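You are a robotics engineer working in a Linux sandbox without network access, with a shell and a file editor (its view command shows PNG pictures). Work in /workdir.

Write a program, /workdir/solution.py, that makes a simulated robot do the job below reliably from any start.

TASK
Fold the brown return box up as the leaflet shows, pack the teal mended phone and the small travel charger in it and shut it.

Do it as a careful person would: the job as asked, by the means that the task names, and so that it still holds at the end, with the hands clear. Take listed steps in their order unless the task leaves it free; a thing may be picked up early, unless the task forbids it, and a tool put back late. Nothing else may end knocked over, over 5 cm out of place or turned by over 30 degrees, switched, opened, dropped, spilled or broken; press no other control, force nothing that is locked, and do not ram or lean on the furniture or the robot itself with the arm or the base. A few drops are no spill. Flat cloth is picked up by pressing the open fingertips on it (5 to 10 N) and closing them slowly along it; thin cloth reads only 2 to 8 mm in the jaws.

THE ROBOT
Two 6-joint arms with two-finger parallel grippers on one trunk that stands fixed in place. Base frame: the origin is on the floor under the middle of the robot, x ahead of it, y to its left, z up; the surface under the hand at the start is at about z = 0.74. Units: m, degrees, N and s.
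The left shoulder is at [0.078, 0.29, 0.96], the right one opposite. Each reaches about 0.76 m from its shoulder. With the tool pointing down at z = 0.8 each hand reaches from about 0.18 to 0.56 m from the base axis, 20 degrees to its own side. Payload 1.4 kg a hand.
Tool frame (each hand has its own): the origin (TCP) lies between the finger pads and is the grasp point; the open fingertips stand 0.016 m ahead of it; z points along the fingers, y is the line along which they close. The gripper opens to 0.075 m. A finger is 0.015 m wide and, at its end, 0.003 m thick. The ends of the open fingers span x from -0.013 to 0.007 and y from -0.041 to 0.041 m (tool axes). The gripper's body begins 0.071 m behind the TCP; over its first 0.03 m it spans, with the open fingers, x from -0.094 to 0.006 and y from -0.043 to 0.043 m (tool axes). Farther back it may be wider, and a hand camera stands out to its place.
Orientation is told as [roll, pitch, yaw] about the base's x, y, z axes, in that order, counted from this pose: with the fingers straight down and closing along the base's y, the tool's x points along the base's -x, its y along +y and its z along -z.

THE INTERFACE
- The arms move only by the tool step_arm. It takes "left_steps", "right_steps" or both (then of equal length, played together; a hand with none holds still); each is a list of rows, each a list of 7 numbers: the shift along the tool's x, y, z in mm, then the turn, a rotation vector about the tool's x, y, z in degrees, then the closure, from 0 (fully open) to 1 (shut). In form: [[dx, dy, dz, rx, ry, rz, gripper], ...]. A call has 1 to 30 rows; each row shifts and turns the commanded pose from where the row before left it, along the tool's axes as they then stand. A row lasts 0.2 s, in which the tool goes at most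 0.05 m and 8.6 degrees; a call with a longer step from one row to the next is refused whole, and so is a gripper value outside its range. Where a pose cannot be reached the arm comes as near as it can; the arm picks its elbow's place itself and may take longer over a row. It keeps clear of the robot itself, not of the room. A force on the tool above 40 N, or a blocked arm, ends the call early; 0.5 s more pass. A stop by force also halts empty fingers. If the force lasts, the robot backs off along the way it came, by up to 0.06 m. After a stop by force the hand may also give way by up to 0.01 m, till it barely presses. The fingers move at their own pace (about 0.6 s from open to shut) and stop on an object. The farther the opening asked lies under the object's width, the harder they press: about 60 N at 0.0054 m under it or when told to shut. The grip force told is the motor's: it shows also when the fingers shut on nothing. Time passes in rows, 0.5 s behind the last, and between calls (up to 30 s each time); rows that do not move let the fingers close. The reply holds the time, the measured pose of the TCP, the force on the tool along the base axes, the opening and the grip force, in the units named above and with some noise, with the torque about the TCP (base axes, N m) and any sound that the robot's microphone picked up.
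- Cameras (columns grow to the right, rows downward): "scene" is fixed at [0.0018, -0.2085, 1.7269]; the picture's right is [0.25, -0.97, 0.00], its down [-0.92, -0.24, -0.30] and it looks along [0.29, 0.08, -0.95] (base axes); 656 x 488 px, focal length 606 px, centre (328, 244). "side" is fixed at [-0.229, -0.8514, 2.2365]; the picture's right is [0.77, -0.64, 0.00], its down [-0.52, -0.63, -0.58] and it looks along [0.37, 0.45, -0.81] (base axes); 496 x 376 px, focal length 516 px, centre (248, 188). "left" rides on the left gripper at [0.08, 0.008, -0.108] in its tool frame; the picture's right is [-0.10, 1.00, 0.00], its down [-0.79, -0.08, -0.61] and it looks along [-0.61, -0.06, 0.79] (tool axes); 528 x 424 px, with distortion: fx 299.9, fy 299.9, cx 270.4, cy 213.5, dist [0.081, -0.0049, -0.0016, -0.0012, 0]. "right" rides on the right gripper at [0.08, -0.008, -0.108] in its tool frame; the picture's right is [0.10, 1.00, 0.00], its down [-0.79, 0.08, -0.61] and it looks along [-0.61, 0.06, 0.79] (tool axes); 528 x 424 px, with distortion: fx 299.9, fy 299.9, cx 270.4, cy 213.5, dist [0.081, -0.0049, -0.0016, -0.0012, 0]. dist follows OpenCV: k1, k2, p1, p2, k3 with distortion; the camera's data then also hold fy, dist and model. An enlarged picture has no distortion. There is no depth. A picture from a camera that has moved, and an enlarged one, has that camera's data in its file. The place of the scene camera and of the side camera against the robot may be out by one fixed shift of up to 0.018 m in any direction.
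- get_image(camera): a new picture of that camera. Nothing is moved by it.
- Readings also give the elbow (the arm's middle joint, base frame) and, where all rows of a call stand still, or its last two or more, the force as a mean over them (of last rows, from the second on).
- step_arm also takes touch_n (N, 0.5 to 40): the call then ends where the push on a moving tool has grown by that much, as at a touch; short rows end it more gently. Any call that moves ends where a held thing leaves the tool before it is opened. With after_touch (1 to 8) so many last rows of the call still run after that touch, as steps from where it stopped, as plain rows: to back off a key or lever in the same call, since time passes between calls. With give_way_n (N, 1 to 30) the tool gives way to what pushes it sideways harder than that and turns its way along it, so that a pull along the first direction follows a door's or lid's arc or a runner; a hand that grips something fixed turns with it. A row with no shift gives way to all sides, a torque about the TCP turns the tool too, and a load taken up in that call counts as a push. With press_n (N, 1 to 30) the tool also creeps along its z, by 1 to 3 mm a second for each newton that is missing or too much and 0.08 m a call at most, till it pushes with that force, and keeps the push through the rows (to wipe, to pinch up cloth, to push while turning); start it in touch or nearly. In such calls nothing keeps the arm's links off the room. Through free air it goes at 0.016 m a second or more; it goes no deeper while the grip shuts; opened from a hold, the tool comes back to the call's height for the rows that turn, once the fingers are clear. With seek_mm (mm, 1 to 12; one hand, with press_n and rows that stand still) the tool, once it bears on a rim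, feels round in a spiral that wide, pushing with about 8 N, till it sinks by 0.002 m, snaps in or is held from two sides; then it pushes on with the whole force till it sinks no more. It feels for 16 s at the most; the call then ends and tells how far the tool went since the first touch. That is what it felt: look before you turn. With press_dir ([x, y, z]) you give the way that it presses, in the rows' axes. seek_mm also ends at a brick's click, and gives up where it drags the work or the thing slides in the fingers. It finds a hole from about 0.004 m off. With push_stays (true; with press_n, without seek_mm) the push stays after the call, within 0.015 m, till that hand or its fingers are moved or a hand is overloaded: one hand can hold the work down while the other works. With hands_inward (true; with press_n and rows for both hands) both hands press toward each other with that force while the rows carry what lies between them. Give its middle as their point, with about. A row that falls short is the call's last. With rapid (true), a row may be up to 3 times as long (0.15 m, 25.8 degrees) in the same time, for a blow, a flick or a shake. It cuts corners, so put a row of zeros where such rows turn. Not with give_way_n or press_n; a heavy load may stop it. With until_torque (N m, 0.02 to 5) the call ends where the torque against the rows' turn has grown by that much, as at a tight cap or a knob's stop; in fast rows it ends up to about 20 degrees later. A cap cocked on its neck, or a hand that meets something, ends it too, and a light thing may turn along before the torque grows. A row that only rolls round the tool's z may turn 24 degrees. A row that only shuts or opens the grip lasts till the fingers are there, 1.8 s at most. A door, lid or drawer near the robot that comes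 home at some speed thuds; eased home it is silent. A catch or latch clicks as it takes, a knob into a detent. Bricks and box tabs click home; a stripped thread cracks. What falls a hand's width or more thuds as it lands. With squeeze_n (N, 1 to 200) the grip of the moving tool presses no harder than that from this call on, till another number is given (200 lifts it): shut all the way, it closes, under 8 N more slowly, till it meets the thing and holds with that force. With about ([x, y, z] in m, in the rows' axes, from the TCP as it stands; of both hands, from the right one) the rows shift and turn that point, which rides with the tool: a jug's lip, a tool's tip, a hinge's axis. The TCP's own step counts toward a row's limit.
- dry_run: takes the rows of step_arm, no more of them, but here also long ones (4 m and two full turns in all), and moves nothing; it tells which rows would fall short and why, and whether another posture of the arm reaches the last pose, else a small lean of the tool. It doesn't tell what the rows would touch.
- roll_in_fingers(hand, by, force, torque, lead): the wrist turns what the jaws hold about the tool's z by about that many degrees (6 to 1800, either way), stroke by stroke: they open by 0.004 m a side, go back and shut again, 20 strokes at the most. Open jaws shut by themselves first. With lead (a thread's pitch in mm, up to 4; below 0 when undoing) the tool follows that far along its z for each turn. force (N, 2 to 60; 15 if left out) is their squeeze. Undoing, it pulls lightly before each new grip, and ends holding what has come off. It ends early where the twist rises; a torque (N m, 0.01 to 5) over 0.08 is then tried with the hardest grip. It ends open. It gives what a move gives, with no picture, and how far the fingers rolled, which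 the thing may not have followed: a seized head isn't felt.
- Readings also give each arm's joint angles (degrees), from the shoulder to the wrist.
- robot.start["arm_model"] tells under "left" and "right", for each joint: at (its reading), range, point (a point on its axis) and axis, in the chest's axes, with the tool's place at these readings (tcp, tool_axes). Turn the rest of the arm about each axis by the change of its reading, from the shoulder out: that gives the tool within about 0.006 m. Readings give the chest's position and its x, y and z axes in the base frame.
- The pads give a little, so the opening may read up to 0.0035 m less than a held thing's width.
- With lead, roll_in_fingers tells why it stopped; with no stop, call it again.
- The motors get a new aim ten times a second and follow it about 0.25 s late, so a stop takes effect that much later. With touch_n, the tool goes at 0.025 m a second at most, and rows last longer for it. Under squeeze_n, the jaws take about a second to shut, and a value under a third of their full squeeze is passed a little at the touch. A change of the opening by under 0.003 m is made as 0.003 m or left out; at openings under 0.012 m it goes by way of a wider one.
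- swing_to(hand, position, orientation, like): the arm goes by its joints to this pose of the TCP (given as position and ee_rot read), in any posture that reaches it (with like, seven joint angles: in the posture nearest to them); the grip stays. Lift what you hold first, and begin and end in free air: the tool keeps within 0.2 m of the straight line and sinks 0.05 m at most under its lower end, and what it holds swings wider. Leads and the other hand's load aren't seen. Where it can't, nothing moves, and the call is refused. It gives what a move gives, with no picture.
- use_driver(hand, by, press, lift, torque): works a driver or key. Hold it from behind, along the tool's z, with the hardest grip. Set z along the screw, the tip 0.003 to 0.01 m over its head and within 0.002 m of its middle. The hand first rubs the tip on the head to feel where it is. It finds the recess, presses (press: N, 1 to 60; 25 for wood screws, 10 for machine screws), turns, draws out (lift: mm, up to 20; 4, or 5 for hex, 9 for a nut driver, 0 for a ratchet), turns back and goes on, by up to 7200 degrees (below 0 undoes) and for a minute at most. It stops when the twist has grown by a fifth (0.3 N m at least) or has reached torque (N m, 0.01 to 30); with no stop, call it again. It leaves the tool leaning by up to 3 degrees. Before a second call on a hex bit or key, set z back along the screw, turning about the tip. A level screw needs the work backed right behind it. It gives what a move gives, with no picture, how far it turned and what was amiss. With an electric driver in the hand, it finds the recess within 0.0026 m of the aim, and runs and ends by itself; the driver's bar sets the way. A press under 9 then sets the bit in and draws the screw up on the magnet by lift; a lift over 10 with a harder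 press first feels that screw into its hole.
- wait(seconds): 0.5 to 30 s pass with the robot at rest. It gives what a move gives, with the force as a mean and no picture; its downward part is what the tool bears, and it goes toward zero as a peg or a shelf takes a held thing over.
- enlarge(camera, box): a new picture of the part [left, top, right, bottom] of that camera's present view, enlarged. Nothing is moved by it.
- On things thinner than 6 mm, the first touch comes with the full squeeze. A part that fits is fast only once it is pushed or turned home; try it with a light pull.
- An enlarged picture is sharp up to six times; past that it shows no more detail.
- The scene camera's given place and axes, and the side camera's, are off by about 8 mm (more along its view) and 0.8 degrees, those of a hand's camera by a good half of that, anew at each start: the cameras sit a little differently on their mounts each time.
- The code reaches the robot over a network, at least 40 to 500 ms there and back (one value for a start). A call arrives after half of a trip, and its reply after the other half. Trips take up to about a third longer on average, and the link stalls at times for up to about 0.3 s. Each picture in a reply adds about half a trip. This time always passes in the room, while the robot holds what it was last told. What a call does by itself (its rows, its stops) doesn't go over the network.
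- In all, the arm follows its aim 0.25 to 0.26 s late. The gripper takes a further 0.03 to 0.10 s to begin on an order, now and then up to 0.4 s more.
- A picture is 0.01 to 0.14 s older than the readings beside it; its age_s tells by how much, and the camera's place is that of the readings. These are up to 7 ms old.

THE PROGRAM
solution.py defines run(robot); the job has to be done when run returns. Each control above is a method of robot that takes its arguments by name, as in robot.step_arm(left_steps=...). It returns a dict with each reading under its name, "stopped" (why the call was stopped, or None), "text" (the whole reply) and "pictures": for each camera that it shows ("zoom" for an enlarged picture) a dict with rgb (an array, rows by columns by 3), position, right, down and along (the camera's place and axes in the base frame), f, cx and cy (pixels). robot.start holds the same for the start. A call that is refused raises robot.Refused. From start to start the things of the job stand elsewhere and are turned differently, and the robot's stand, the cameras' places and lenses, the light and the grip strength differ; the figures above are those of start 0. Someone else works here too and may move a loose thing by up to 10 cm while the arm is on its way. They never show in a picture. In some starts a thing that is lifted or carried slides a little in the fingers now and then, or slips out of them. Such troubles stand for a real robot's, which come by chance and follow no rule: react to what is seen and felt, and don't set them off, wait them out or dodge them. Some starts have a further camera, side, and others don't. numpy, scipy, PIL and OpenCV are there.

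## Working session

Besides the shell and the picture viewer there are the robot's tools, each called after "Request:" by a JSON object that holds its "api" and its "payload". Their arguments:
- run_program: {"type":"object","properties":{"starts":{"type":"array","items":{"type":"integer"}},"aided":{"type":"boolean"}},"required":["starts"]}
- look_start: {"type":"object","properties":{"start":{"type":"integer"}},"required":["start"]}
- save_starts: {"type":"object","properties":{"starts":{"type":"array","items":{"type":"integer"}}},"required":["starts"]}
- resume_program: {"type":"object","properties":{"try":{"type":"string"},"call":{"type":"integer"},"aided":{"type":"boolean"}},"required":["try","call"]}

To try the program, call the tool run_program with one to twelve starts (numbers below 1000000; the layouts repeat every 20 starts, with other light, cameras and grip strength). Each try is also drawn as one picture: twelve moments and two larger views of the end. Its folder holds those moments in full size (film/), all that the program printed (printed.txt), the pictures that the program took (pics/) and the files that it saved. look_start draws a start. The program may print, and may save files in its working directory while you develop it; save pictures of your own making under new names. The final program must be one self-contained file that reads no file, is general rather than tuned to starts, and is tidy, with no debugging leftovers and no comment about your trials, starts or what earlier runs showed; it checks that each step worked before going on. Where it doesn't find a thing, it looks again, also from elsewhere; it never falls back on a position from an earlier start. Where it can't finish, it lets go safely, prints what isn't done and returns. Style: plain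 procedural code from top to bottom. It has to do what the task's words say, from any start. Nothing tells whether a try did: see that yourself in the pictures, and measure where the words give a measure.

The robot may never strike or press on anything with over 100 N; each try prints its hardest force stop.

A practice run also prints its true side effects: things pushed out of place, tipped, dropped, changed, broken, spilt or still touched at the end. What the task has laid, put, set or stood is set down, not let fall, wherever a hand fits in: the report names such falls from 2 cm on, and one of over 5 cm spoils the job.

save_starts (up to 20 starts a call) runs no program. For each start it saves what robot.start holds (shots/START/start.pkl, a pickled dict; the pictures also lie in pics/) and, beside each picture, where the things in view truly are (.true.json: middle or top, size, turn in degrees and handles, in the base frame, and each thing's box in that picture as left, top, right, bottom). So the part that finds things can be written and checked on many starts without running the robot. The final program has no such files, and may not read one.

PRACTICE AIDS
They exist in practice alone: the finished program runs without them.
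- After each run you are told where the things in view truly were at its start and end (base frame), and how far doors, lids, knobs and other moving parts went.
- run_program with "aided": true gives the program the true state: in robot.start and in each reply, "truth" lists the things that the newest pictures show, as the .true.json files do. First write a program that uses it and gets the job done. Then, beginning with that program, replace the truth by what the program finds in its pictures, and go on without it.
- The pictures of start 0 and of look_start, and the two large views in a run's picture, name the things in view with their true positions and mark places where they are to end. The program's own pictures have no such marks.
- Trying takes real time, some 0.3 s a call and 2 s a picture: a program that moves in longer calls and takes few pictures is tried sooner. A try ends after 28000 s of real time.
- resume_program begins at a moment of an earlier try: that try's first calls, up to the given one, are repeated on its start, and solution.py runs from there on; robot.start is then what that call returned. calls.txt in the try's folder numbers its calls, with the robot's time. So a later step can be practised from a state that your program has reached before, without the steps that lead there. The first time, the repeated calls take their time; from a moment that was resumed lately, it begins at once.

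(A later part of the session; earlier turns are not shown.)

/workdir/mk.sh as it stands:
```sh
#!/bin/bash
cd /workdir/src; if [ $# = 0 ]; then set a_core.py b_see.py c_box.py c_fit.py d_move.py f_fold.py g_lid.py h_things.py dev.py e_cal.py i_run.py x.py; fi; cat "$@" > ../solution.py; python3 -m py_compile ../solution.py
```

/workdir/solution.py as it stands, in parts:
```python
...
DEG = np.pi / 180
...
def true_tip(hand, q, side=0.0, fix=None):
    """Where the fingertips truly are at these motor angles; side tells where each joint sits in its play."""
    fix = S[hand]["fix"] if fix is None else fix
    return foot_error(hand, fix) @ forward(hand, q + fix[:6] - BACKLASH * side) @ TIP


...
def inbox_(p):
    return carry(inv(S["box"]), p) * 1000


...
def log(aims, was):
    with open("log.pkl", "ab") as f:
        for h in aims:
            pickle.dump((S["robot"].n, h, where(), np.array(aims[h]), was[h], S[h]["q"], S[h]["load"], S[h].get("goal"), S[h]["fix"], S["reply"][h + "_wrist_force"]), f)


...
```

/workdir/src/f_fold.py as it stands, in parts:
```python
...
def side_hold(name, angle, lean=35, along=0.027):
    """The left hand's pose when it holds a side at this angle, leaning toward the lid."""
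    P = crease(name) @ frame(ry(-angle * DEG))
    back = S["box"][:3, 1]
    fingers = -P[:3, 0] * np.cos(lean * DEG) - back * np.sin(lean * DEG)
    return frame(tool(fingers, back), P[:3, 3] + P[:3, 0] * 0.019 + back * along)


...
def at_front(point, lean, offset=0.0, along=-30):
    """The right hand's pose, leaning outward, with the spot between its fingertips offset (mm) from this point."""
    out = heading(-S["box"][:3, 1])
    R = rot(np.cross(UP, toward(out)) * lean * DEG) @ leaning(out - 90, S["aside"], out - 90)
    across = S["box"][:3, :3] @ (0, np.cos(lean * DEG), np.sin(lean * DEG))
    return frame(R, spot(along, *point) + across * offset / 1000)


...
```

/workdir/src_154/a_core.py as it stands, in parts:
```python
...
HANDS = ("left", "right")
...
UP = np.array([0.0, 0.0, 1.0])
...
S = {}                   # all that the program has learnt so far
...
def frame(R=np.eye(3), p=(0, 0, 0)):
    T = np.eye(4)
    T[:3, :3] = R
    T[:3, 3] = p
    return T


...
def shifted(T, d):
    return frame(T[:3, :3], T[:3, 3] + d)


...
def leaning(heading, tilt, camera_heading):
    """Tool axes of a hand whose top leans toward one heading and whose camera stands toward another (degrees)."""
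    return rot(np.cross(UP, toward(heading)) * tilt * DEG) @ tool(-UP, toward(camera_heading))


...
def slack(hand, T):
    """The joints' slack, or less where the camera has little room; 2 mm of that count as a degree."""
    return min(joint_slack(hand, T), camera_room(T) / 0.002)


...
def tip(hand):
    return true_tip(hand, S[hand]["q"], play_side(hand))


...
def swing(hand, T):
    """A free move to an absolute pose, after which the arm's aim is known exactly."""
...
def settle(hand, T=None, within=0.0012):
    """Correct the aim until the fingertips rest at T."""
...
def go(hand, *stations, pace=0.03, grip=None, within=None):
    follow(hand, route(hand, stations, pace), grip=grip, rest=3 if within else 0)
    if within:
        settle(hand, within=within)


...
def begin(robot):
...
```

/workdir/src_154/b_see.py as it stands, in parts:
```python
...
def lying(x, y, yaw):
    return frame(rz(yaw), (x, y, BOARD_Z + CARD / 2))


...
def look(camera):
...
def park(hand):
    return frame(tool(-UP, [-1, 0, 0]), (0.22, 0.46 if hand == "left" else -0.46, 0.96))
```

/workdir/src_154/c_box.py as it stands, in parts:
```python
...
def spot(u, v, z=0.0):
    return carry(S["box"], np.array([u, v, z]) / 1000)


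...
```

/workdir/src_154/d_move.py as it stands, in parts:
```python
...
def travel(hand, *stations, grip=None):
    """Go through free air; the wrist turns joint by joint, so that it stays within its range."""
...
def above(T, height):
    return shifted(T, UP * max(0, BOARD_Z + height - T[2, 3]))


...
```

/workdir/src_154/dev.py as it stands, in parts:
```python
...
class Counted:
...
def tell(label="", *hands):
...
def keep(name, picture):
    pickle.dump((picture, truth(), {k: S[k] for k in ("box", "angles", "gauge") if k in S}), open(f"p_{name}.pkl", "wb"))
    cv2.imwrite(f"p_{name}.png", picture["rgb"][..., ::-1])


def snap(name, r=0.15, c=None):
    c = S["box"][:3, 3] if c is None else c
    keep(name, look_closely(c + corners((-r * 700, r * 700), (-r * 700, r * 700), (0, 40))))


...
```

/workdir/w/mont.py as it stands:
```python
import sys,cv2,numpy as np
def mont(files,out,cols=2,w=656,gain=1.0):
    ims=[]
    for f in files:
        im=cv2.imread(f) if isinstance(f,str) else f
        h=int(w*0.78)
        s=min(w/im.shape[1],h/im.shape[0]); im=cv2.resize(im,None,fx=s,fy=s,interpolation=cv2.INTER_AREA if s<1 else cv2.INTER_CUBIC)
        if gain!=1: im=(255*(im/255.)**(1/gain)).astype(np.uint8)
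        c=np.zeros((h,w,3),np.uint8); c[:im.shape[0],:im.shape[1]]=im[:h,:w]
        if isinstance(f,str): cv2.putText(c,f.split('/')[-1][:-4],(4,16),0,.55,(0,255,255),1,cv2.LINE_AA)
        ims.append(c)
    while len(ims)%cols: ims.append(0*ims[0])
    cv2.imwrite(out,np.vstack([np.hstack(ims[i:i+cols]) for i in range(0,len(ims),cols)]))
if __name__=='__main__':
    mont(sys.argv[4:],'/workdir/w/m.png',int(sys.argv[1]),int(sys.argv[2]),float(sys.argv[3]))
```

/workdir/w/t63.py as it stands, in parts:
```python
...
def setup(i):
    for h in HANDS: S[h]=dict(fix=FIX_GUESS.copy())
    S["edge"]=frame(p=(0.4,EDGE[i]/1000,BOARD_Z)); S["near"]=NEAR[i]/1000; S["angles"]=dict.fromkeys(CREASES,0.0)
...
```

Request:
{"api": "resume_program", "payload": {"try": "154_start23", "call": 118, "aided": true}}

```text
start 23: the program ran to its end; ended at 315 s after 88 calls; force stops 0; side effects: none; picture: runs/156_start23/film.png
truly, at the start (base frame, m): brown return box middle [0.36, 0.168, 0.747], turned -36.0 degrees; teal mended phone middle [0.382, -0.218, 0.754], turned -21.0 degrees; brown return box inside top [0.361, 0.169, 0.749], turned -36.0 degrees; small travel charger middle [0.432, -0.121, 0.757], turned 101.0 degrees; brown return box front wall middle [0.313, 0.102, 0.747], turned to -0.0 degrees (shut 90.0, open 0.0); brown return box wall top middle [0.299, 0.083, 0.747], turned to 0.0 degrees (shut 90.0, open 0.0); brown return box inner wall middle [0.286, 0.065, 0.747], turned to 0.0 degrees (shut 90.0, open 0.0); brown return box left front ear middle [0.23, 0.16, 0.747], turned to 0.0 degrees (shut 90.0, open 0.0); brown return box left side middle [0.278, 0.227, 0.747], turned to 0.0 degrees (shut 90.0, open 0.0); brown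 return box right front ear middle [0.394, 0.042, 0.747], turned to -0.0 degrees (shut 90.0, open 0.0); brown return box right side middle [0.442, 0.109, 0.747], turned to -0.0 degrees (shut 90.0, open 0.0); brown return box back wall middle [0.407, 0.234, 0.747], turned to 0.0 degrees (shut 90.0, open 0.0); brown return box left back ear middle [0.325, 0.292, 0.747], turned to 0.0 degrees (shut 90.0, open 0.0); brown return box right back ear middle [0.489, 0.174, 0.747], turned to 0.0 degrees (shut 90.0, open 0.0); brown return box lid middle [0.452, 0.296, 0.747], turned to -0.0 degrees (shut 90.0, open 0.0); brown return box left lid wing middle [0.379, 0.351, 0.747], turned to 0.0 degrees (shut 90.0, open 0.0)
truly, at the end (base frame, m): brown return box middle [0.383, 0.171, 0.747], turned -88.0 degrees; teal mended phone middle [0.382, -0.217, 0.754], turned -21.0 degrees; brown return box inside top [0.385, 0.172, 0.749], turned -88.0 degrees; small travel charger middle [0.431, -0.121, 0.757], turned 101.0 degrees; brown return box left front ear middle [0.297, 0.253, 0.767], turned to -1.1 degrees (shut 90.0, open 0.0); brown return box left side middle [0.38, 0.256, 0.767], turned to 81.2 degrees (shut 90.0, open 0.0); brown return box inner wall middle [0.256, 0.167, 0.747], turned to -0.0 degrees (shut 90.0, open 0.0); brown return box wall top middle [0.279, 0.168, 0.747], turned to 0.0 degrees (shut 90.0, open 0.0); brown return box left back ear middle [0.46, 0.259, 0.767], turned to -1.1 degrees (shut 90.0, open 0.0); brown return box front wall middle [0.302, 0.168, 0.747], turned to 0.0 degrees (shut 90.0, open 0.0); brown return box left lid wing middle [0.539, 0.269, 0.748], turned to -0.0 degrees (shut 90.0, open 0.0); brown return box back wall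 middle [0.464, 0.175, 0.747], turned to -0.0 degrees (shut 90.0, open 0.0); brown return box right front ear middle [0.304, 0.081, 0.766], turned to -1.3 degrees (shut 90.0, open 0.0)
truly, parts that move: brown return box front wall turns from 90 (shut) to 0 (open) degrees: -0 at the start, -0 to 0.1 on the way, 0 at the end; brown return box wall top turns from 90 (shut) to 0 (open) degrees: 0 at the start, 0 to 0 on the way, 0 at the end; brown return box inner wall turns from 90 (shut) to 0 (open) degrees: 0 at the start, 0 to 0 on the way, -0 at the end; brown return box left front ear turns from 90 (shut) to 0 (open) degrees: 0 at the start, -6.4 to 0.1 on the way, -1.1 at the end; brown return box left side turns from 90 (shut) to 0 (open) degrees: 0 at the start, -0.8 to 137.3 on the way, 81.2 at the end; brown return box right front ear turns from 90 (shut) to 0 (open) degrees: -0 at the start, -1.4 to -0 on the way, -1.3 at the end; brown return box right side turns from 90 (shut) to 0 (open) degrees: -0 at the start, -0 to 72.9 on the way, 72.4 at the end; brown return box back wall turns from 90 (shut) to 0 (open) degrees: 0 at the start, 0 to 0 on the way, -0 at the end
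under l[-119   -1   -6] w0 F[-1  4 10] r[  3 -24  -4] w0 F[-1 -9 23] box-1+3+1t0 | Rside 73 
0 0.0 [ 0  1 -9][0 0] true 0 r37 n-6 root 2,-0
1 0.0 [ 0  2 -1][0 0] true 14 r35 n-4 root 1,-0
2 0.0 [0 2 1][0 0] true 20 r35 n-3 root 1,-0
3 0.0 [2 1 1][0 0] true 24 r34 n-3 root 1,0
3 0.0 [1 1 1][0 0] true 25 r35 n-3 root 0,0
4 0.7 [3 1 1][-1  0] true 28 r35 n-3 root -0,0
5 0.7 [3 1 2][-1  0] true 33 r35 n-3 root -0,-0
6 0.7 [4 1 3][-1  0] true 38 r35 n-2 root -0,-0
6 0.7 [0 0 3][-1  0] true 42 r33 n-3 root -1,-0
8 1.4 [1 0 1][-1  0] true 46 r30 n-2 root -1,0
9 1.4 [0 1 0][-2  0] true 50 r27 n-2 root -1,0
10 1.4 [-1  1  1][-2  0] true 58 r28 n-2 root -2,-0
11 1.4 [1 2 0][-2  0] true 60 r28 n-1 root -2,-0
f 1.4 broken l[-94  -2  24] w0 F[-2  3  0] box+3+7+2t0 | Lside 60, Rside 72 
r 58 0 0.0 [-1  1  0][-3  0] true 31 r22 n-8 root -3,-0
3 0.0 [ 0 -1  0][-3  0] true 40 r24 n-5 root -3,-0
7 0.0 [-1  0 -1][-3  0] true 57 r23 n-4 root -3,0
10 0.0 [ 0 -2  0][-4  0] true 76 r24 n-5 root -3,0
13 0.0 [-1 -2  0][-4  0] true 95 r24 n-4 root -4,-0
15 0.0 [ 0 -2  0][-4  0] true 105 r25 n-3 root -3,-0
16 0.0 [-1 -2  0][-4  0] true 113 r25 n-2 root -4,0
18 0.0 [ 0  0 -1][-4  0] true 121 r24 n-2 root -4,-0
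20 0.0 [ 1  0 -1][-4  0] true 130 r25 n-2 root -5,-0
21 0.0 [ 0  0 -1][-4  0] true 135 r26 n-1 root -5,-0
21 0.0 [ 0  0 -1][-5  0] true 136 r25 n-1 root -5,-0
21 0.7 [ 0 -1 -1][-5  0] true 136 r25 n-2 root -6,0
21 1.4 [-1 -1 -1][-5  0] true 137 r25 n-1 root -6,0
22 2.1 [ 1 -1  1][-5  0] true 137 r26 n-1 root -6,0
f 2.1 c -5 peak l[-56   1  19] w0 F[0 3 6] box+7+12+3t0 | LfrE -6, Lside 137, Rside 72 
206 second 385,174,-87 Lside 82(81)
```

```bash
cd /workdir; cat w/t62.py; grep -n "front\|click" runs/154_start{22,23,21,29,36,39}/printed.txt | cut -c1-220; python3 w/t62.py 154_start22 493 560 583
```

```text
import sys, pickle, glob; sys.path.insert(0, "/workdir")
from solution import *
def recs(d):
    f = open(f"/workdir/runs/{d}/log.pkl", "rb")
    while True:
        try: yield pickle.load(f)
        except EOFError: return
d, ck, a, b = sys.argv[1], sys.argv[2], int(sys.argv[3]), int(sys.argv[4])
state, _ = pickle.load(open(f"/workdir/runs/{d}/ck_{ck}.pkl", "rb")); S.update(state)
np.set_printoptions(precision=1, suppress=True, linewidth=220, sign="+", floatmode="fixed")
off = float(sys.argv[5]) if len(sys.argv) > 5 else 0
for n, h, wh, aims, was, q, load, goal, fix, F in recs(d):
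    if a <= n <= b:
        T = true_tip(h, q, np.tanh((aims[-1] - q) / (0.2 * DEG)))
        s = -np.sign(T[2, 1]) * off / 1000
        P = lambda T: inbox_(carry(T, (0, s, 0)))
        print(n, h[0], wh[:16].ljust(16), "at", P(T), "goal", P(goal), "F", np.array(F) @ S["box"][:3, :3], "z", T[:3, 2] @ S["box"][:3, :3], "x", T[:3, 0] @ S["box"][:3, :3])
runs/154_start22/printed.txt:18:aside 15 f 1.8 f 1.8 >> 570 click, click STOP withdraw:1058/finish_fr row 10 (right hand): the held thing left the tool; the comm
runs/154_start22/printed.txt:19:583 front 409,184,1
runs/154_start23/printed.txt:13:aside 15 f 2.5 f 2.5 >> 442 click, click STOP withdraw:1058/finish_fr row 9 (right hand): the force on the tool passed its limit 
runs/154_start23/printed.txt:14:Could not front this time: stopped in row 9 (right hand): the force on the tool passed its limit at 40 N (the readings are from after the stop); the commanded pose is now the measured one
runs/154_start23/printed.txt:15:464 front 395,190,-0
runs/154_start21/printed.txt:9:aside 15 f 2.5 f 2.5 >> 423 click, click 435 front 393,174,-1
runs/154_start29/printed.txt:9:aside 15 f 3.9 f 3.9 >> 426 click, click 438 front 390,139,2
runs/154_start29/printed.txt:38:    until(what, done, step, tries if what != "front" else 1)
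runs/154_start36/printed.txt:9:aside 15 f 2.5 f 2.5 >> 420 click, click 432 front 382,75,0
runs/154_start39/printed.txt:18:aside 15 f 2.5 f 2.5 >> 517 click, click 528 front 396,192,-4 TILT 1 flap 80(0!)
runs/154_start39/printed.txt:43:    until(what, done, step, tries if what != "front" else 1)
560 r set_grip:401/slo at [-29.3 -52.5  +4.9] goal [-28.9 -47.3  +4.6] F [+0.9 +1.9 +0.5] z [+0.2 -0.0 -1.0] x [-1.0 +0.0 -0.2]
561 l press_tab:1562/f at [-100.9 +113.2  +83.6] goal [-101.2 +110.7  +83.6] F [-1.1 -0.6 +0.0] z [+0.0 -0.7 -0.7] x [-0.0 +0.7 -0.7]
562 l press_tab:1563/f at [+57.0 +16.1 +80.1] goal [+56.1 +17.1 +83.6] F [-3.7 -0.4 +0.2] z [-0.2 -0.7 -0.7] x [-1.0 +0.1 +0.2]
563 l press_tab:1564/f at [+54.4 -54.2 +48.6] goal [+55.8 -52.9 +49.2] F [-0.8 +0.2 +0.5] z [-0.2 -0.7 -0.7] x [-1.0 +0.1 +0.2]
564 l press_tab:1564/f at [+55.7 -54.3 +49.9] goal [+55.8 -52.9 +49.2] F [-2.7 -0.7 +0.8] z [-0.2 -0.7 -0.7] x [-1.0 +0.1 +0.2]
565 l press_tab:1564/f at [+56.1 -54.4 +49.9] goal [+55.8 -52.9 +49.2] F [-1.4 -1.0 +0.6] z [-0.2 -0.7 -0.7] x [-1.0 +0.1 +0.2]
566 l press_tab:1564/f at [+57.3 -53.4 +49.9] goal [+55.8 -52.9 +49.2] F [-2.3 +0.2 +1.3] z [-0.2 -0.7 -0.7] x [-1.0 +0.1 +0.2]
567 l press_tab:1565/f at [+55.7 -53.5 +41.0] goal [+55.8 -52.9 +42.2] F [-1.1 -0.1 +9.9] z [-0.2 -0.7 -0.7] x [-1.0 +0.1 +0.2]
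568 l press_tab:1569/f at [+56.2 -51.9 +40.0] goal [+55.8 -52.9 +42.2] F [ +0.5  +0.3 +13.6] z [-0.2 -0.7 -0.7] x [-1.0 +0.1 +0.2]
569 l press_tab:1569/f at [+57.0 -52.2 +37.6] goal [+55.8 -52.9 +42.2] F [ -3.3  +0.9 +18.3] z [-0.2 -0.7 -0.7] x [-1.0 +0.1 +0.2]
570 r press_tab:1569/f at [-32.6 -52.4  +0.9] goal [-29.3 -52.5  +4.9] F [-0.1 -1.8 +9.6] z [+0.2 -0.0 -1.0] x [-1.0 -0.0 -0.2]
571 r ease_off:359/pre at [-31.3 -52.8  +2.2] goal [-29.3 -52.5  +4.9] F [+1.2 +2.7 -1.1] z [+0.2 -0.0 -1.0] x [-1.0 +0.0 -0.2]
572 l ease_off:359/unp at [+55.1 -54.0 +42.5] goal [+55.9 -52.6 +40.0] F [+2.3 -0.8 -0.5] z [-0.2 -0.7 -0.7] x [-1.0 +0.1 +0.2]
573 l unpin:1074/press at [+59.9  -0.7 +76.6] goal [+56.2 +22.4 +77.0] F [+0.5 -7.9 -2.8] z [-0.2 -0.7 -0.7] x [-1.0 +0.1 +0.2]
574 l withdraw:1057/fi at [ +68.7   -8.6 +128.0] goal [ +59.9   -0.7 +158.6] F [+0.8 -4.4 -7.1] z [-0.2 -0.7 -0.7] x [-1.0 +0.1 +0.1]
575 l withdraw:1058/fi at [ -83.7 +249.8 +201.7] goal [-167.8 +287.7 +212.6] F [+1.4 +1.4 +0.7] z [+0.1 -0.2 -1.0] x [-1.0 +0.0 -0.1]
576 l withdraw:1058/fi at [-170.1 +286.9 +211.9] goal [-167.8 +287.7 +212.6] F [+1.3 +0.6 +0.8] z [-0.0 -0.0 -1.0] x [-1.0 -0.0 +0.0]
578 r ease_off:359/rel at [-19.6 -49.5 +24.1] goal [-19.3 -49.3 +24.7] F [+0.1 +0.5 +0.3] z [+0.3 +0.0 -1.0] x [-1.0 -0.0 -0.3]
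579 r set_grip:401/rel at [-19.9 -49.1 +24.1] goal [-19.3 -49.3 +24.7] F [-0.6 -0.9 +0.0] z [+0.3 +0.0 -1.0] x [-1.0 -0.0 -0.3]
580 r withdraw:1057/re at [ -20.4  -51.3 +157.1] goal [ -19.9  -49.1 +158.6] F [+1.4 +1.6 +1.7] z [+0.3 +0.1 -1.0] x [-1.0 +0.0 -0.3]
581 r withdraw:1058/re at [-175.5 -633.9 +213.0] goal [-173.1 -632.3 +212.6] F [+0.7 -1.4 +0.9] z [-0.0 -0.0 -1.0] x [-1.0 +0.0 -0.0]
```

```bash
cd /workdir; cat runs/154_start23/ck.txt | tr '\n' ' '; echo; python3 w/t62.py 154_start23 ears 438 450 | cut -c1-170; python3 w/t62.py 154_start21 ears 424 430| cut -c1-170;  python3 w/t62.py 154_start36 ears 421 427| cut -c1-170
```

```text
cal 37 57 57 118 118 first 118 141 141 163 163 182 182 240 240 second 240 259 259 367 367 ears 367 upright 396 pushed 422 capped 426 squeezed 433 464 464 front 464 486 486 528 528 back 528 598 598 flap 598 617 617 686 686 left_wing 686 760 760 right_wing 760 778 778 819 819 phone 819 857 857 charger 857 899 899 954 954 972 972 1025 1025 
438 l press_tab:1564/f at [+56.0 -54.7 +48.5] goal [+56.0 -54.1 +49.2] F [-0.8 -0.4 -0.6] z [-0.2 -0.7 -0.7] x [-1.0 +0.1 +0.2]
439 l press_tab:1565/f at [+57.8 -55.1 +42.3] goal [+56.0 -54.1 +42.2] F [ +0.8  -0.3 +10.7] z [-0.2 -0.7 -0.7] x [-1.0 +0.1 +0.2]
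440 l press_tab:1569/f at [+57.6 -54.8 +40.2] goal [+56.0 -54.1 +42.2] F [ +0.1  +0.4 +16.9] z [-0.2 -0.7 -0.7] x [-1.0 +0.1 +0.2]
441 l press_tab:1569/f at [+57.7 -54.6 +38.7] goal [+56.0 -54.1 +42.2] F [ +2.5  -0.6 +19.6] z [-0.2 -0.7 -0.7] x [-1.0 +0.1 +0.2]
442 r press_tab:1569/f at [-29.0 -54.5  +1.7] goal [-27.9 -54.1  +2.6] F [+2.0 +3.3 +7.9] z [+0.3 +0.0 -1.0] x [-1.0 -0.0 -0.3]
443 r ease_off:359/pre at [-29.1 -54.4  +1.1] goal [-27.9 -54.1  +2.6] F [-2.0 -1.5 +2.6] z [+0.2 +0.0 -1.0] x [-1.0 -0.0 -0.2]
444 l ease_off:359/unp at [+56.2 -55.6 +43.6] goal [+57.5 -53.7 +41.1] F [+1.1 -0.4 -0.9] z [-0.2 -0.7 -0.7] x [-1.0 +0.1 +0.2]
445 l unpin:1074/press at [+62.2  -0.3 +70.2] goal [+57.5 +21.3 +78.1] F [+0.9 -9.8 -6.0] z [-0.2 -0.7 -0.7] x [-1.0 +0.1 +0.2]
446 l withdraw:1057/fi at [ +68.7   -6.3 +122.0] goal [ +62.2   -0.3 +158.6] F [ -1.0  -6.4 -11.2] z [-0.2 -0.7 -0.7] x [-1.0 +0.1 +0.1]
447 l withdraw:1058/fi at [  +2.2 +181.9 +182.1] goal [-154.1 +288.2 +212.6] F [-2.0 -1.3 -1.4] z [+0.1 -0.4 -0.9] x [-1.0 +0.0 -0.1]
448 l ease_off:359/cle at [  +3.4 +180.0 +182.8] goal [  +1.7 +183.1 +182.2] F [-1.5 +0.4 -0.8] z [+0.1 -0.4 -0.9] x [-1.0 +0.0 -0.1]
449 l set_grip:401/cle at [  +3.5 +179.9 +182.8] goal [  +1.7 +183.1 +182.2] F [-1.7 -1.2 +0.1] z [+0.1 -0.4 -0.9] x [-1.0 +0.0 -0.1]
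450 l clear_han:1170/u at [  +5.6 +213.0 +250.7] goal [  -2.2 +210.7 +250.9] F [+0.5 -0.8 -0.4] z [+0.2 -0.4 -0.9] x [-1.0 +0.0 -0.2]
424 r ease_off:359/pre at [-30.3 -50.5  +2.3] goal [-28.8 -49.7  +3.7] F [-1.8 +1.2 -0.3] z [+0.3 -0.0 -1.0] x [-1.0 -0.0 -0.3]
425 l ease_off:359/unp at [+58.0 -48.2 +43.9] goal [+57.0 -47.5 +38.6] F [-0.6 -0.3 -0.3] z [-0.2 -0.7 -0.7] x [-1.0 +0.1 +0.2]
426 l unpin:1074/press at [+59.7  +5.7 +72.6] goal [+56.8 +27.5 +75.6] F [+0.1 -8.1 -4.1] z [-0.2 -0.7 -0.7] x [-1.0 +0.1 +0.2]
427 l withdraw:1057/fi at [ +66.6   -1.8 +128.5] goal [ +59.7   +5.7 +158.6] F [-0.5 -4.9 -9.5] z [-0.2 -0.7 -0.7] x [-1.0 +0.1 +0.2]
428 l withdraw:1058/fi at [-159.4 +290.6 +213.4] goal [-158.2 +292.6 +212.6] F [+0.8 +0.3 +0.8] z [+0.0 -0.0 -1.0] x [-1.0 +0.0 -0.0]
430 r ease_off:359/rel at [-17.9 -52.2 +13.5] goal [-16.4 -51.0 +14.5] F [+0.5 +1.4 +0.3] z [+0.3 +0.0 -1.0] x [-1.0 +0.0 -0.3]
421 r ease_off:359/pre at [-27.6 -53.9  +4.4] goal [-27.3 -53.1  +5.8] F [-0.1 +1.5 -5.7] z [+0.3 -0.0 -1.0] x [-1.0 -0.0 -0.3]
422 l ease_off:359/unp at [+56.7 -51.8 +42.1] goal [+55.3 -51.2 +41.2] F [+2.0 -0.7 -0.5] z [-0.2 -0.7 -0.7] x [-1.0 +0.1 +0.2]
423 l unpin:1074/press at [+60.5  +4.7 +74.3] goal [+54.9 +23.8 +78.2] F [+4.7 -9.3 -3.3] z [-0.2 -0.7 -0.7] x [-1.0 +0.1 +0.2]
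424 l withdraw:1057/fi at [ +66.9   +1.6 +124.6] goal [ +60.5   +4.7 +158.6] F [+2.1 -6.1 -4.4] z [-0.2 -0.7 -0.7] x [-1.0 +0.1 +0.1]
425 l withdraw:1058/fi at [-155.3 +392.1 +211.9] goal [-154.0 +391.7 +212.6] F [+1.3 +1.0 -0.2] z [-0.0 -0.0 -1.0] x [-1.0 -0.0 +0.0]
427 r ease_off:359/rel at [-20.8 -54.0 +16.7] goal [-21.1 -53.1 +17.0] F [+1.2 +1.8 -0.3] z [+0.3 -0.0 -1.0] x [-1.0 +0.0 -0.3]
```

```bash
cd /workdir; cat > src/x.py <<'E'


def run(robot):
    begin(Counted(robot))
    S["box"] = shifted(lying(0.389, 0.173, 0), UP * 0.06); S["aside"] = 15; S["angles"] = {}
    for h in HANDS: swing(h, park(h))
    S["scene"] = look("scene")
    held = at_front((-54, 3), 0)
    travel("right", held, grip=0.88); settle("right")
    T = frame(leaning(75, 48, 180), spot(56, -54, 42))
    travel("left", shifted(T, (0, 0.07, 0.045)), grip=1.0)
    tell("a", *HANDS); snap("a", 0.2, spot(0, 0, 120))
    go("left", T, within=0.002)
    tell("b", *HANDS); snap("b", 0.2, spot(0, 0, 120))
    keep("b_side", dict(robot.enlarge(camera="side", box=[150, 80, 290, 200])["pictures"]["zoom"]))
    go("left", shifted(T, (0, 0.075, 0.04)), pace=0.01)
    tell("c", *HANDS); snap("c", 0.2, spot(0, 0, 120))
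    keep("c_side", dict(robot.enlarge(camera="side", box=[150, 80, 290, 200])["pictures"]["zoom"]))
    go("left", above(tip("left"), 0.22))
    tell("d", *HANDS); snap("d", 0.2, spot(0, 0, 120))
E
./mk.sh; echo ok
```

```text
ok
```

Request:
{"api": "run_program", "payload": {"starts": [0]}}

```text
start 0: the program ran to its end; ended at 27 s after 20 calls; force stops 0; side effects: none; picture: runs/157_start0/film.png
truly, at the start (base frame, m): brown return box middle [0.461, 0.104, 0.747], turned 41.0 degrees; teal mended phone middle [0.468, -0.189, 0.754], turned 89.0 degrees; brown return box inside top [0.46, 0.105, 0.749], turned 41.0 degrees; small travel charger middle [0.251, -0.179, 0.757], turned -36.0 degrees; brown return box left lid wing middle [0.287, 0.165, 0.747], turned to 0.0 degrees (shut 90.0, open 0.0); brown return box left back ear middle [0.332, 0.099, 0.747], turned to 0.0 degrees (shut 90.0, open 0.0); brown return box lid middle [0.358, 0.223, 0.747], turned to -0.0 degrees (shut 90.0, open 0.0); brown return box back wall middle [0.408, 0.165, 0.747], turned to -0.0 degrees (shut 90.0, open 0.0); brown return box lid flap middle [0.311, 0.277, 0.747], turned to -0.0 degrees (shut 90.0, open 0.0); brown return box left side middle [0.384, 0.037, 0.747], turned to -0.0 degrees (shut 90.0, open 0.0); brown return box right lid wing middle [0.425, 0.284, 0.747], turned to 0.0 degrees (shut 90.0, open 0.0); brown return box right back ear middle [0.484, 0.23, 0.747], turned to 0.0 degrees (shut 90.0, open 0.0); brown return box left front ear middle [0.438, -0.025, 0.747], turned to -0.0 degrees (shut 90.0, open 0.0); brown return box right side middle [0.537, 0.17, 0.747], turned to 0.0 degrees (shut 90.0, open 0.0);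 brown return box front wall middle [0.514, 0.042, 0.747], turned to -0.0 degrees (shut 90.0, open 0.0); brown return box wall top middle [0.529, 0.025, 0.747], turned to 0.0 degrees (shut 90.0, open 0.0)
truly, at the end (base frame, m): brown return box middle [0.461, 0.104, 0.747], turned 41.0 degrees; teal mended phone middle [0.468, -0.189, 0.754], turned 89.0 degrees; brown return box inside top [0.46, 0.105, 0.749], turned 41.0 degrees; small travel charger middle [0.251, -0.179, 0.757], turned -36.0 degrees; brown return box left back ear middle [0.332, 0.099, 0.747], turned to 0.0 degrees (shut 90.0, open 0.0); brown return box back wall middle [0.408, 0.165, 0.747], turned to -0.0 degrees (shut 90.0, open 0.0); brown return box left lid wing middle [0.287, 0.165, 0.747], turned to 0.0 degrees (shut 90.0, open 0.0); brown return box left side middle [0.384, 0.037, 0.747], turned to -0.0 degrees (shut 90.0, open 0.0); brown return box lid middle [0.358, 0.223, 0.747], turned to -0.0 degrees (shut 90.0, open 0.0); brown return box lid flap middle [0.311, 0.277, 0.747], turned to -0.0 degrees (shut 90.0, open 0.0); brown return box left front ear middle [0.438, -0.025, 0.747], turned to -0.0 degrees (shut 90.0, open 0.0); brown return box right back ear middle [0.484, 0.23, 0.747], turned to 0.0 degrees (shut 90.0, open 0.0); brown return box front wall middle [0.514, 0.042, 0.747], turned to -0.0 degrees (shut 90.0, open 0.0); brown return box right lid wing middle [0.425, 0.284, 0.747], turned to 0.0 degrees (shut 90.0, open 0.0); brown return box right side middle [0.537, 0.17, 0.747], turned to 0.0 degrees (shut 90.0, open 0.0); brown return box wall top middle [0.529, 0.025, 0.747], turned to 0.0 degrees (shut 90.0, open 0.0)
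truly, parts that move: brown return box left lid wing turns from 90 (shut) to 0 (open) degrees: 0 at the start, 0 to 0 on the way, 0 at the end; brown return box left back ear turns from 90 (shut) to 0 (open) degrees: 0 at the start, 0 to 0 on the way, 0 at the end; brown return box lid turns from 90 (shut) to 0 (open) degrees: -0 at the start, -0 to -0 on the way, -0 at the end; brown return box back wall turns from 90 (shut) to 0 (open) degrees: -0 at the start, -0 to -0 on the way, -0 at the end; brown return box lid flap turns from 90 (shut) to 0 (open) degrees: -0 at the start, -0 to -0 on the way, -0 at the end; brown return box left side turns from 90 (shut) to 0 (open) degrees: -0 at the start, -0 to -0 on the way, -0 at the end; brown return box right lid wing turns from 90 (shut) to 0 (open) degrees: 0 at the start, 0 to 0 on the way, 0 at the end; brown return box right back ear turns from 90 (shut) to 0 (open) degrees: 0 at the start, 0 to 0 on the way, 0 at the end
a l[57 14 78] w0 F[-4 -1  0] r[-29 -54   4] w9 F[ 2  1 -1] |  
b l[ 56 -55  41] w0 F[ 0  0 -2] r[-28 -53   5] w9 F[ 1  2 -2] |  
c l[61 22 78] w0 F[-4 -1 -1] r[-28 -53   5] w9 F[ 1  2 -1] |  
d l[ 66  22 159] w0 F[2 0 0] r[-28 -53   6] w9 F[2 1 0] |
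```

```bash
cd /workdir; tail -12 runs/154_start27/printed.txt | cut -c1-200; cat > w/t65.py <<'E'
import sys; sys.path.insert(0, "/workdir"); sys.path.insert(0,"/workdir/w")
from t63 import *
setup(7)
for x in (0.385,0.41,0.425,0.44):
  for y in (0.17,0.13):
    S["box"]=lying(x,y,0); S["angles"]["right side"]=72
    print(x,y,[[round(slack("left",side_hold("right side",a,lean))) for a in (74,82,91)] for lean in (45,35,28,20)], "back", [round(slack("right",at_front((-53,20),0))) for S["aside"] in (15,22.5,30)])
E
python3 w/t65.py
```

```text
cal 0.81 3.3 [(7, 2), (7, 2)] edge 0.311 -1 0.384
59 lay th 487,244,92
f 1.4 r 0 f 2.1 c -2 123 first 487,249,93 Lside 72
142 move t 425,228,2
160 move t 444,271,-90
f 1.4 r 0 f 3.5 c -2 226 second 446,274,-91 ERR [-0.8 -1.8  0.3] Rside 72(71)
248 move t 439,170,-1
361 ears 440,173,-1 LfrE 83(84) LbkE 91(92) RfrE 82 RbkE 93(93)
Could not front this time: the left hand cannot reach its work
362 front 440,173,-1 inner 14
NOT DONE: could not front
0.385 0.17 [[19, 26, 26], [19, 31, 31], [18, 33, 34], [16, 31, 37]] back [28, 22, 17]
0.385 0.13 [[25, 33, 34], [22, 37, 38], [20, 35, 40], [16, 32, 43]] back [28, 22, 17]
0.41 0.17 [[12, 26, 26], [12, 28, 31], [10, 27, 33], [8, 26, 37]] back [24, 34, 29]
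0.41 0.13 [[18, 33, 34], [15, 32, 37], [12, 29, 39], [7, 26, 42]] back [38, 34, 29]
0.425 0.17 [[7, 25, 26], [6, 25, 30], [4, 24, 33], [1, 22, 36]] back [16, 33, 37]
0.425 0.13 [[13, 31, 33], [9, 28, 37], [5, 26, 39], [-3, 22, 41]] back [36, 42, 37]
0.44 0.17 [[-1, 21, 26], [-5, 21, 30], [-9, 20, 33], [-9, 18, 36]] back [4, 27, 40]
0.44 0.13 [[6, 27, 33], [-2, 24, 36], [-8, 21, 38], [-8, 17, 38]] back [33, 44, 44]
```

```bash
cd /workdir; tail -12 runs/154_start36/printed.txt | cut -c1-200; tail -12 runs/154_start21/printed.txt | cut -c1-200; cat > w/t66.py <<'E'
import sys, pickle, glob; sys.path.insert(0, "/workdir")
from solution import *
def recs(d):
    f = open(f"/workdir/runs/{d}/log.pkl", "rb")
    while True:
        try: yield pickle.load(f)
        except EOFError: return
d, ck, a, b = sys.argv[1], sys.argv[2], int(sys.argv[3]), int(sys.argv[4])
state, _ = pickle.load(open(f"/workdir/runs/{d}/ck_{ck}.pkl", "rb")); S.update(state)
print({k:round(v) for k,v in S["angles"].items() if k in ("back","lid","flap","left wing","right wing")})
for n, h, wh, aims, was, q, load, goal, fix, F in recs(d):
    if a <= n <= b and h=="left":
        T = true_tip(h, q, np.tanh((aims[-1] - q) / (0.2 * DEG)))
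        I=lambda x: np.int32(np.round(x))
        print(n, wh[:5], I(inbox_(T[:3,3])), I(inbox_(T[:3,3])-inbox_(goal[:3,3])), "F", I(np.array(F) @ S["box"][:3, :3]), "lean", round(np.arcsin(-(T[:3, 2] @ S["box"][:3, 1]))/DEG))
E
python3 w/t66.py 154_start23 857 866 897;  grep charger runs/154_start36/ck.txt
```

```text
344 ears 377,70,0 LfrE 81 LbkE 94(94) RfrE 80 RbkE 91(90)
aside 15 f 2.5 f 2.5 >> 420 click, click 432 front 382,75,0
451 move t 337,-38,-2
494 back 336,-40,-2 bk 42
f 3.5 [ the other arm] r 50 f 0.0 c 0 561 flap 337,-39,-3 flap 76(70)
579 move t 470,1,90 ERR [-1.7 -0.5  0.5]
f 5.6 [ the other arm] r 50 f 2.1 c 1 650 left w 474,5,91 Lwing 91(93)
f 5.6 r 58 f 4.2 c -3 734 right  478,-2,89 Rwing 100(99)
755 move t 344,70,-7
790 phone 344,70,-7
827 charge 344,70,-7
869 lid 346,80,-7 bk 89(87) lid 92(93) flap 86
944 charge 346,114,-6
987 lid m91/100 349,120,-6 ERR [0.3 3.1 0.2] bk 58(51) lid 47(53) flap 87(79!) Lwing 100(93!)
1030 lid 351,120,-6 bk 84(85) lid 80(80) Lwing 100(93!)
blocked r[ -3 -67  36] w25 F[-5 -6 19] box+1+2-0t0 | bk 85, fr 89, LfrE 90, Lwing 93, Lside 91, lid 81, flap 92, RfrE 90, Rwing 91, Rside 90, top 95 
off take_fron:1628/shut_lid [-4.1 -8.3  9.5] [51.9 45.6 79.9 44.4 10.7 56.9] [  0.6   5.3   1.5 -10.8   0.7   1.3] [ 0.1  1.2  0.1 -2.8  0.1  1.3] 0.012
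Could not lid this time: something is in the way of the right hand
1046 lid m64/100 354,136,-7 ERR [0.8 5.  1.1] bk 59(51!) lid 113(53!) Lwing 100(93!)
1047 lid m80/100 355,154,-186 ERR [   2.1   22.5 -178.4] bk 47(51) lid 116(53!) Lwing 100(93!)
1054 lid m81/100 356,155,-188 ERR [   2.9   24.  -179.7] bk 46(51) lid 110(53!) flap 0(79!) Lwing 100(93!) RbkE 4(89!)
1055 lid 353,130,-367 bk 48(51) lid 56(53) RbkE 112(89!)
1062 lid 354,131,-367 bk 48(51) lid 57(53) flap 88(79!) Lwing 94(93) RbkE 110(89!)
NOT DONE: could not lid
{'back': 42, 'lid': 4, 'flap': 76, 'left wing': 90, 'right wing': 84}
866 shut_ [-162  336  212] [0 0 0] F [1 0 0] lean 0
867 shut_ [  2 189 156] [-3  0 -3] F [-3 -2  1] lean 50
868 shut_ [  4 189 109] [-1  1 -2] F [0 0 0] lean 51
869 shut_ [  4 188 110] [-1 -1 -1] F [-2  0  0] lean 51
870 track [  5 151 113] [ -5 125 -27] F [1 3 0] lean 51
871 track [ 12 130 129] [  2 105 -12] F [2 2 0] lean 51
872 track [ 11 101 146] [ 1 75  6] F [2 1 0] lean 51
873 track [ 11  74 155] [ 1 48 15] F [1 3 0] lean 51
874 track [  9  51 150] [-1 26 10] F [1 1 0] lean 49
875 track [  9  35 143] [-1 10  3] F [2 1 1] lean 44
876 track [  8  27 136] [-2  1 -4] F [2 2 0] lean 40
882 track [  4   9 128] [-6 56 84] F [1 1 0] lean 28
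883 track [  6  -3 121] [-4 44 77] F [-3  1  0] lean 14
884 track [  8 -15 111] [-2 32 67] F [-3  2  0] lean 1
885 track [ 12 -20 104] [ 2 26 60] F [-2  2  2] lean -9
886 track [ 11 -18 101] [ 1 29 58] F [-2  1  8] lean -20
887 track [ 12 -15  94] [ 2 32 50] F [-3  1 14] lean -31
888 track [14 -7 85] [ 4 39 42] F [-2  4 17] lean -41
889 track [15 -2 77] [ 5 44 34] F [ 1  1 17] lean -32
890 track [14 20 83] [ 4 67 39] F [-1  5 20] lean -21
891 track [14 53 55] [ 4 99 12] F [ 0 13 22] lean -14
892 track [12 52 49] [ 2 99  6] F [ 1 14 25] lean -14
893 ease_ [11 61 47] [-1  9 -5] F [0 0 4] lean -16
894 ease_ [11 58 54] [-1  5  2] F [-1  1  2] lean -15
895 shut_ [10 52 76] [-2  0 -3] F [ 0  1 -1] lean -14
896 withd [ 17  47 160] [ 7 -5  1] F [1 0 0] lean -13
897 withd [-161  336  210] [ 1  1 -3] F [1 1 0] lean 0
charger 827
```

```bash
cd /workdir; python3 w/t66.py 154_start21 944 961 981;  python3 w/t66.py 154_start21 987 1003 1024; python3 w/t66.py 154_start36 827 843 863; python3 w/mont.py 3 560 1.3 runs/154_start21/p_0944_0*.png runs/154_start21/p_0987_0*.png runs/154_start21/p_1030_0*.png runs/154_start23/p_0857_0*.png runs/154_start23/p_0899_0*.png runs/154_start36/p_0869_0*.png
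```

```text
{'back': 39, 'lid': 5, 'flap': 76, 'left wing': 93, 'right wing': 90}
961 track [ 11 102 148] [ 1 76  8] F [ 2  2 -1] lean 51
962 track [ 10  73 154] [ 0 47 14] F [2 2 0] lean 51
963 track [  7  51 150] [-3 25 10] F [2 2 0] lean 49
964 track [ 11  37 141] [ 1 11  1] F [2 2 0] lean 44
965 track [  8  28 137] [-2  2 -3] F [1 1 0] lean 40
971 track [  5   8 129] [-5 55 85] F [0 1 0] lean 28
972 track [  6   0 121] [-4 46 78] F [-2  1  1] lean 13
973 track [  8 -14 111] [-2 32 67] F [-2  2  2] lean 1
974 track [  9 -22 100] [-1 24 57] F [-2  1  1] lean -9
975 track [ 10 -29  88] [ 0 18 44] F [-3  1  2] lean -17
976 track [  9 -36  71] [-1 11 27] F [-2  1  2] lean -26
977 track [ 11 -38  51] [1 9 7] F [-3  1  1] lean -35
978 track [ 14 -33  50] [ 4 14  7] F [ 2 -2  0] lean -25
979 track [ 11 -33  44] [ 1 14  1] F [ 1 -1  1] lean -7
980 track [  7 -37  38] [-3 10 -6] F [3 0 2] lean 7
981 track [  6 -39  38] [-4  8 -6] F [3 1 5] lean 8
{'back': 58, 'lid': 47, 'flap': 87, 'left wing': 100, 'right wing': 90}
1003 track [ 11 128 131] [  1 103  -9] F [ 2  1 -1] lean 51
1004 track [  9  99 146] [-1 74  6] F [ 2  2 -1] lean 52
1005 track [ 11  74 155] [ 1 48 15] F [2 2 1] lean 51
1006 track [ 10  51 150] [ 0 26 10] F [2 1 0] lean 49
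1007 track [  9  36 142] [-1 10  2] F [ 3  1 -1] lean 45
1008 track [  9  28 136] [-1  3 -4] F [2 1 0] lean 40
1014 track [  4   8 127] [-6 55 83] F [ 0  0 -1] lean 28
1015 track [  8  -2 122] [-2 44 79] F [-3  1  0] lean 14
1016 track [  9 -11 114] [-1 35 70] F [-2  2  0] lean 1
1017 track [ 11 -10 107] [ 1 36 64] F [-3  2  5] lean -11
1018 track [ 11 -10 103] [ 1 36 60] F [-3  3 11] lean -21
1019 track [ 10 -39  60] [ 0  7 17] F [-2  3  5] lean -24
1020 track [ 11 -41  58] [ 1  6 15] F [-3  1  8] lean -34
1021 track [ 11 -41  56] [ 1  6 13] F [-1 -3 10] lean -24
1022 track [ 11 -42  61] [ 1  5 17] F [-2  0 17] lean -5
1023 track [ 11 -42  63] [ 1  5 20] F [-4  5 26] lean 10
1024 track [  9 -42  59] [-1  5 15] F [-3  6 29] lean 10
{'back': 39, 'lid': 1, 'flap': 71, 'left wing': 92, 'right wing': 99}
843 track [ 10 100 146] [ 0 75  6] F [2 2 0] lean 51
844 track [ 10  75 155] [ 0 49 15] F [2 2 0] lean 51
845 track [ 10  51 150] [ 0 25 10] F [2 1 0] lean 49
846 track [  8  35 142] [-2 10  2] F [2 1 0] lean 45
847 track [  8  28 137] [-2  2 -3] F [1 1 1] lean 41
853 track [  7  10 128] [-3 56 85] F [0 1 0] lean 28
854 track [  7  -3 122] [-3 43 79] F [-2  1  1] lean 14
855 track [  9 -16 112] [-1 30 68] F [-3  1  2] lean 1
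856 track [ 10 -24 102] [ 0 23 58] F [-1  1  1] lean -8
857 track [ 11 -30  88] [ 1 16 44] F [-1  1  2] lean -17
858 track [ 10 -35  70] [ 0 11 27] F [-3  1  1] lean -26
859 track [ 14 -36  51] [ 4 11  8] F [-1  1  1] lean -35
860 track [  9 -27  50] [-1 19  6] F [ 1 -3  1] lean -27
861 track [  6 -29  44] [-4 17  0] F [ 2 -1  2] lean -8
862 track [  4 -36  38] [-6 11 -6] F [2 0 2] lean 7
863 track [  4 -37  37] [-6  9 -6] F [1 1 8] lean 8
```

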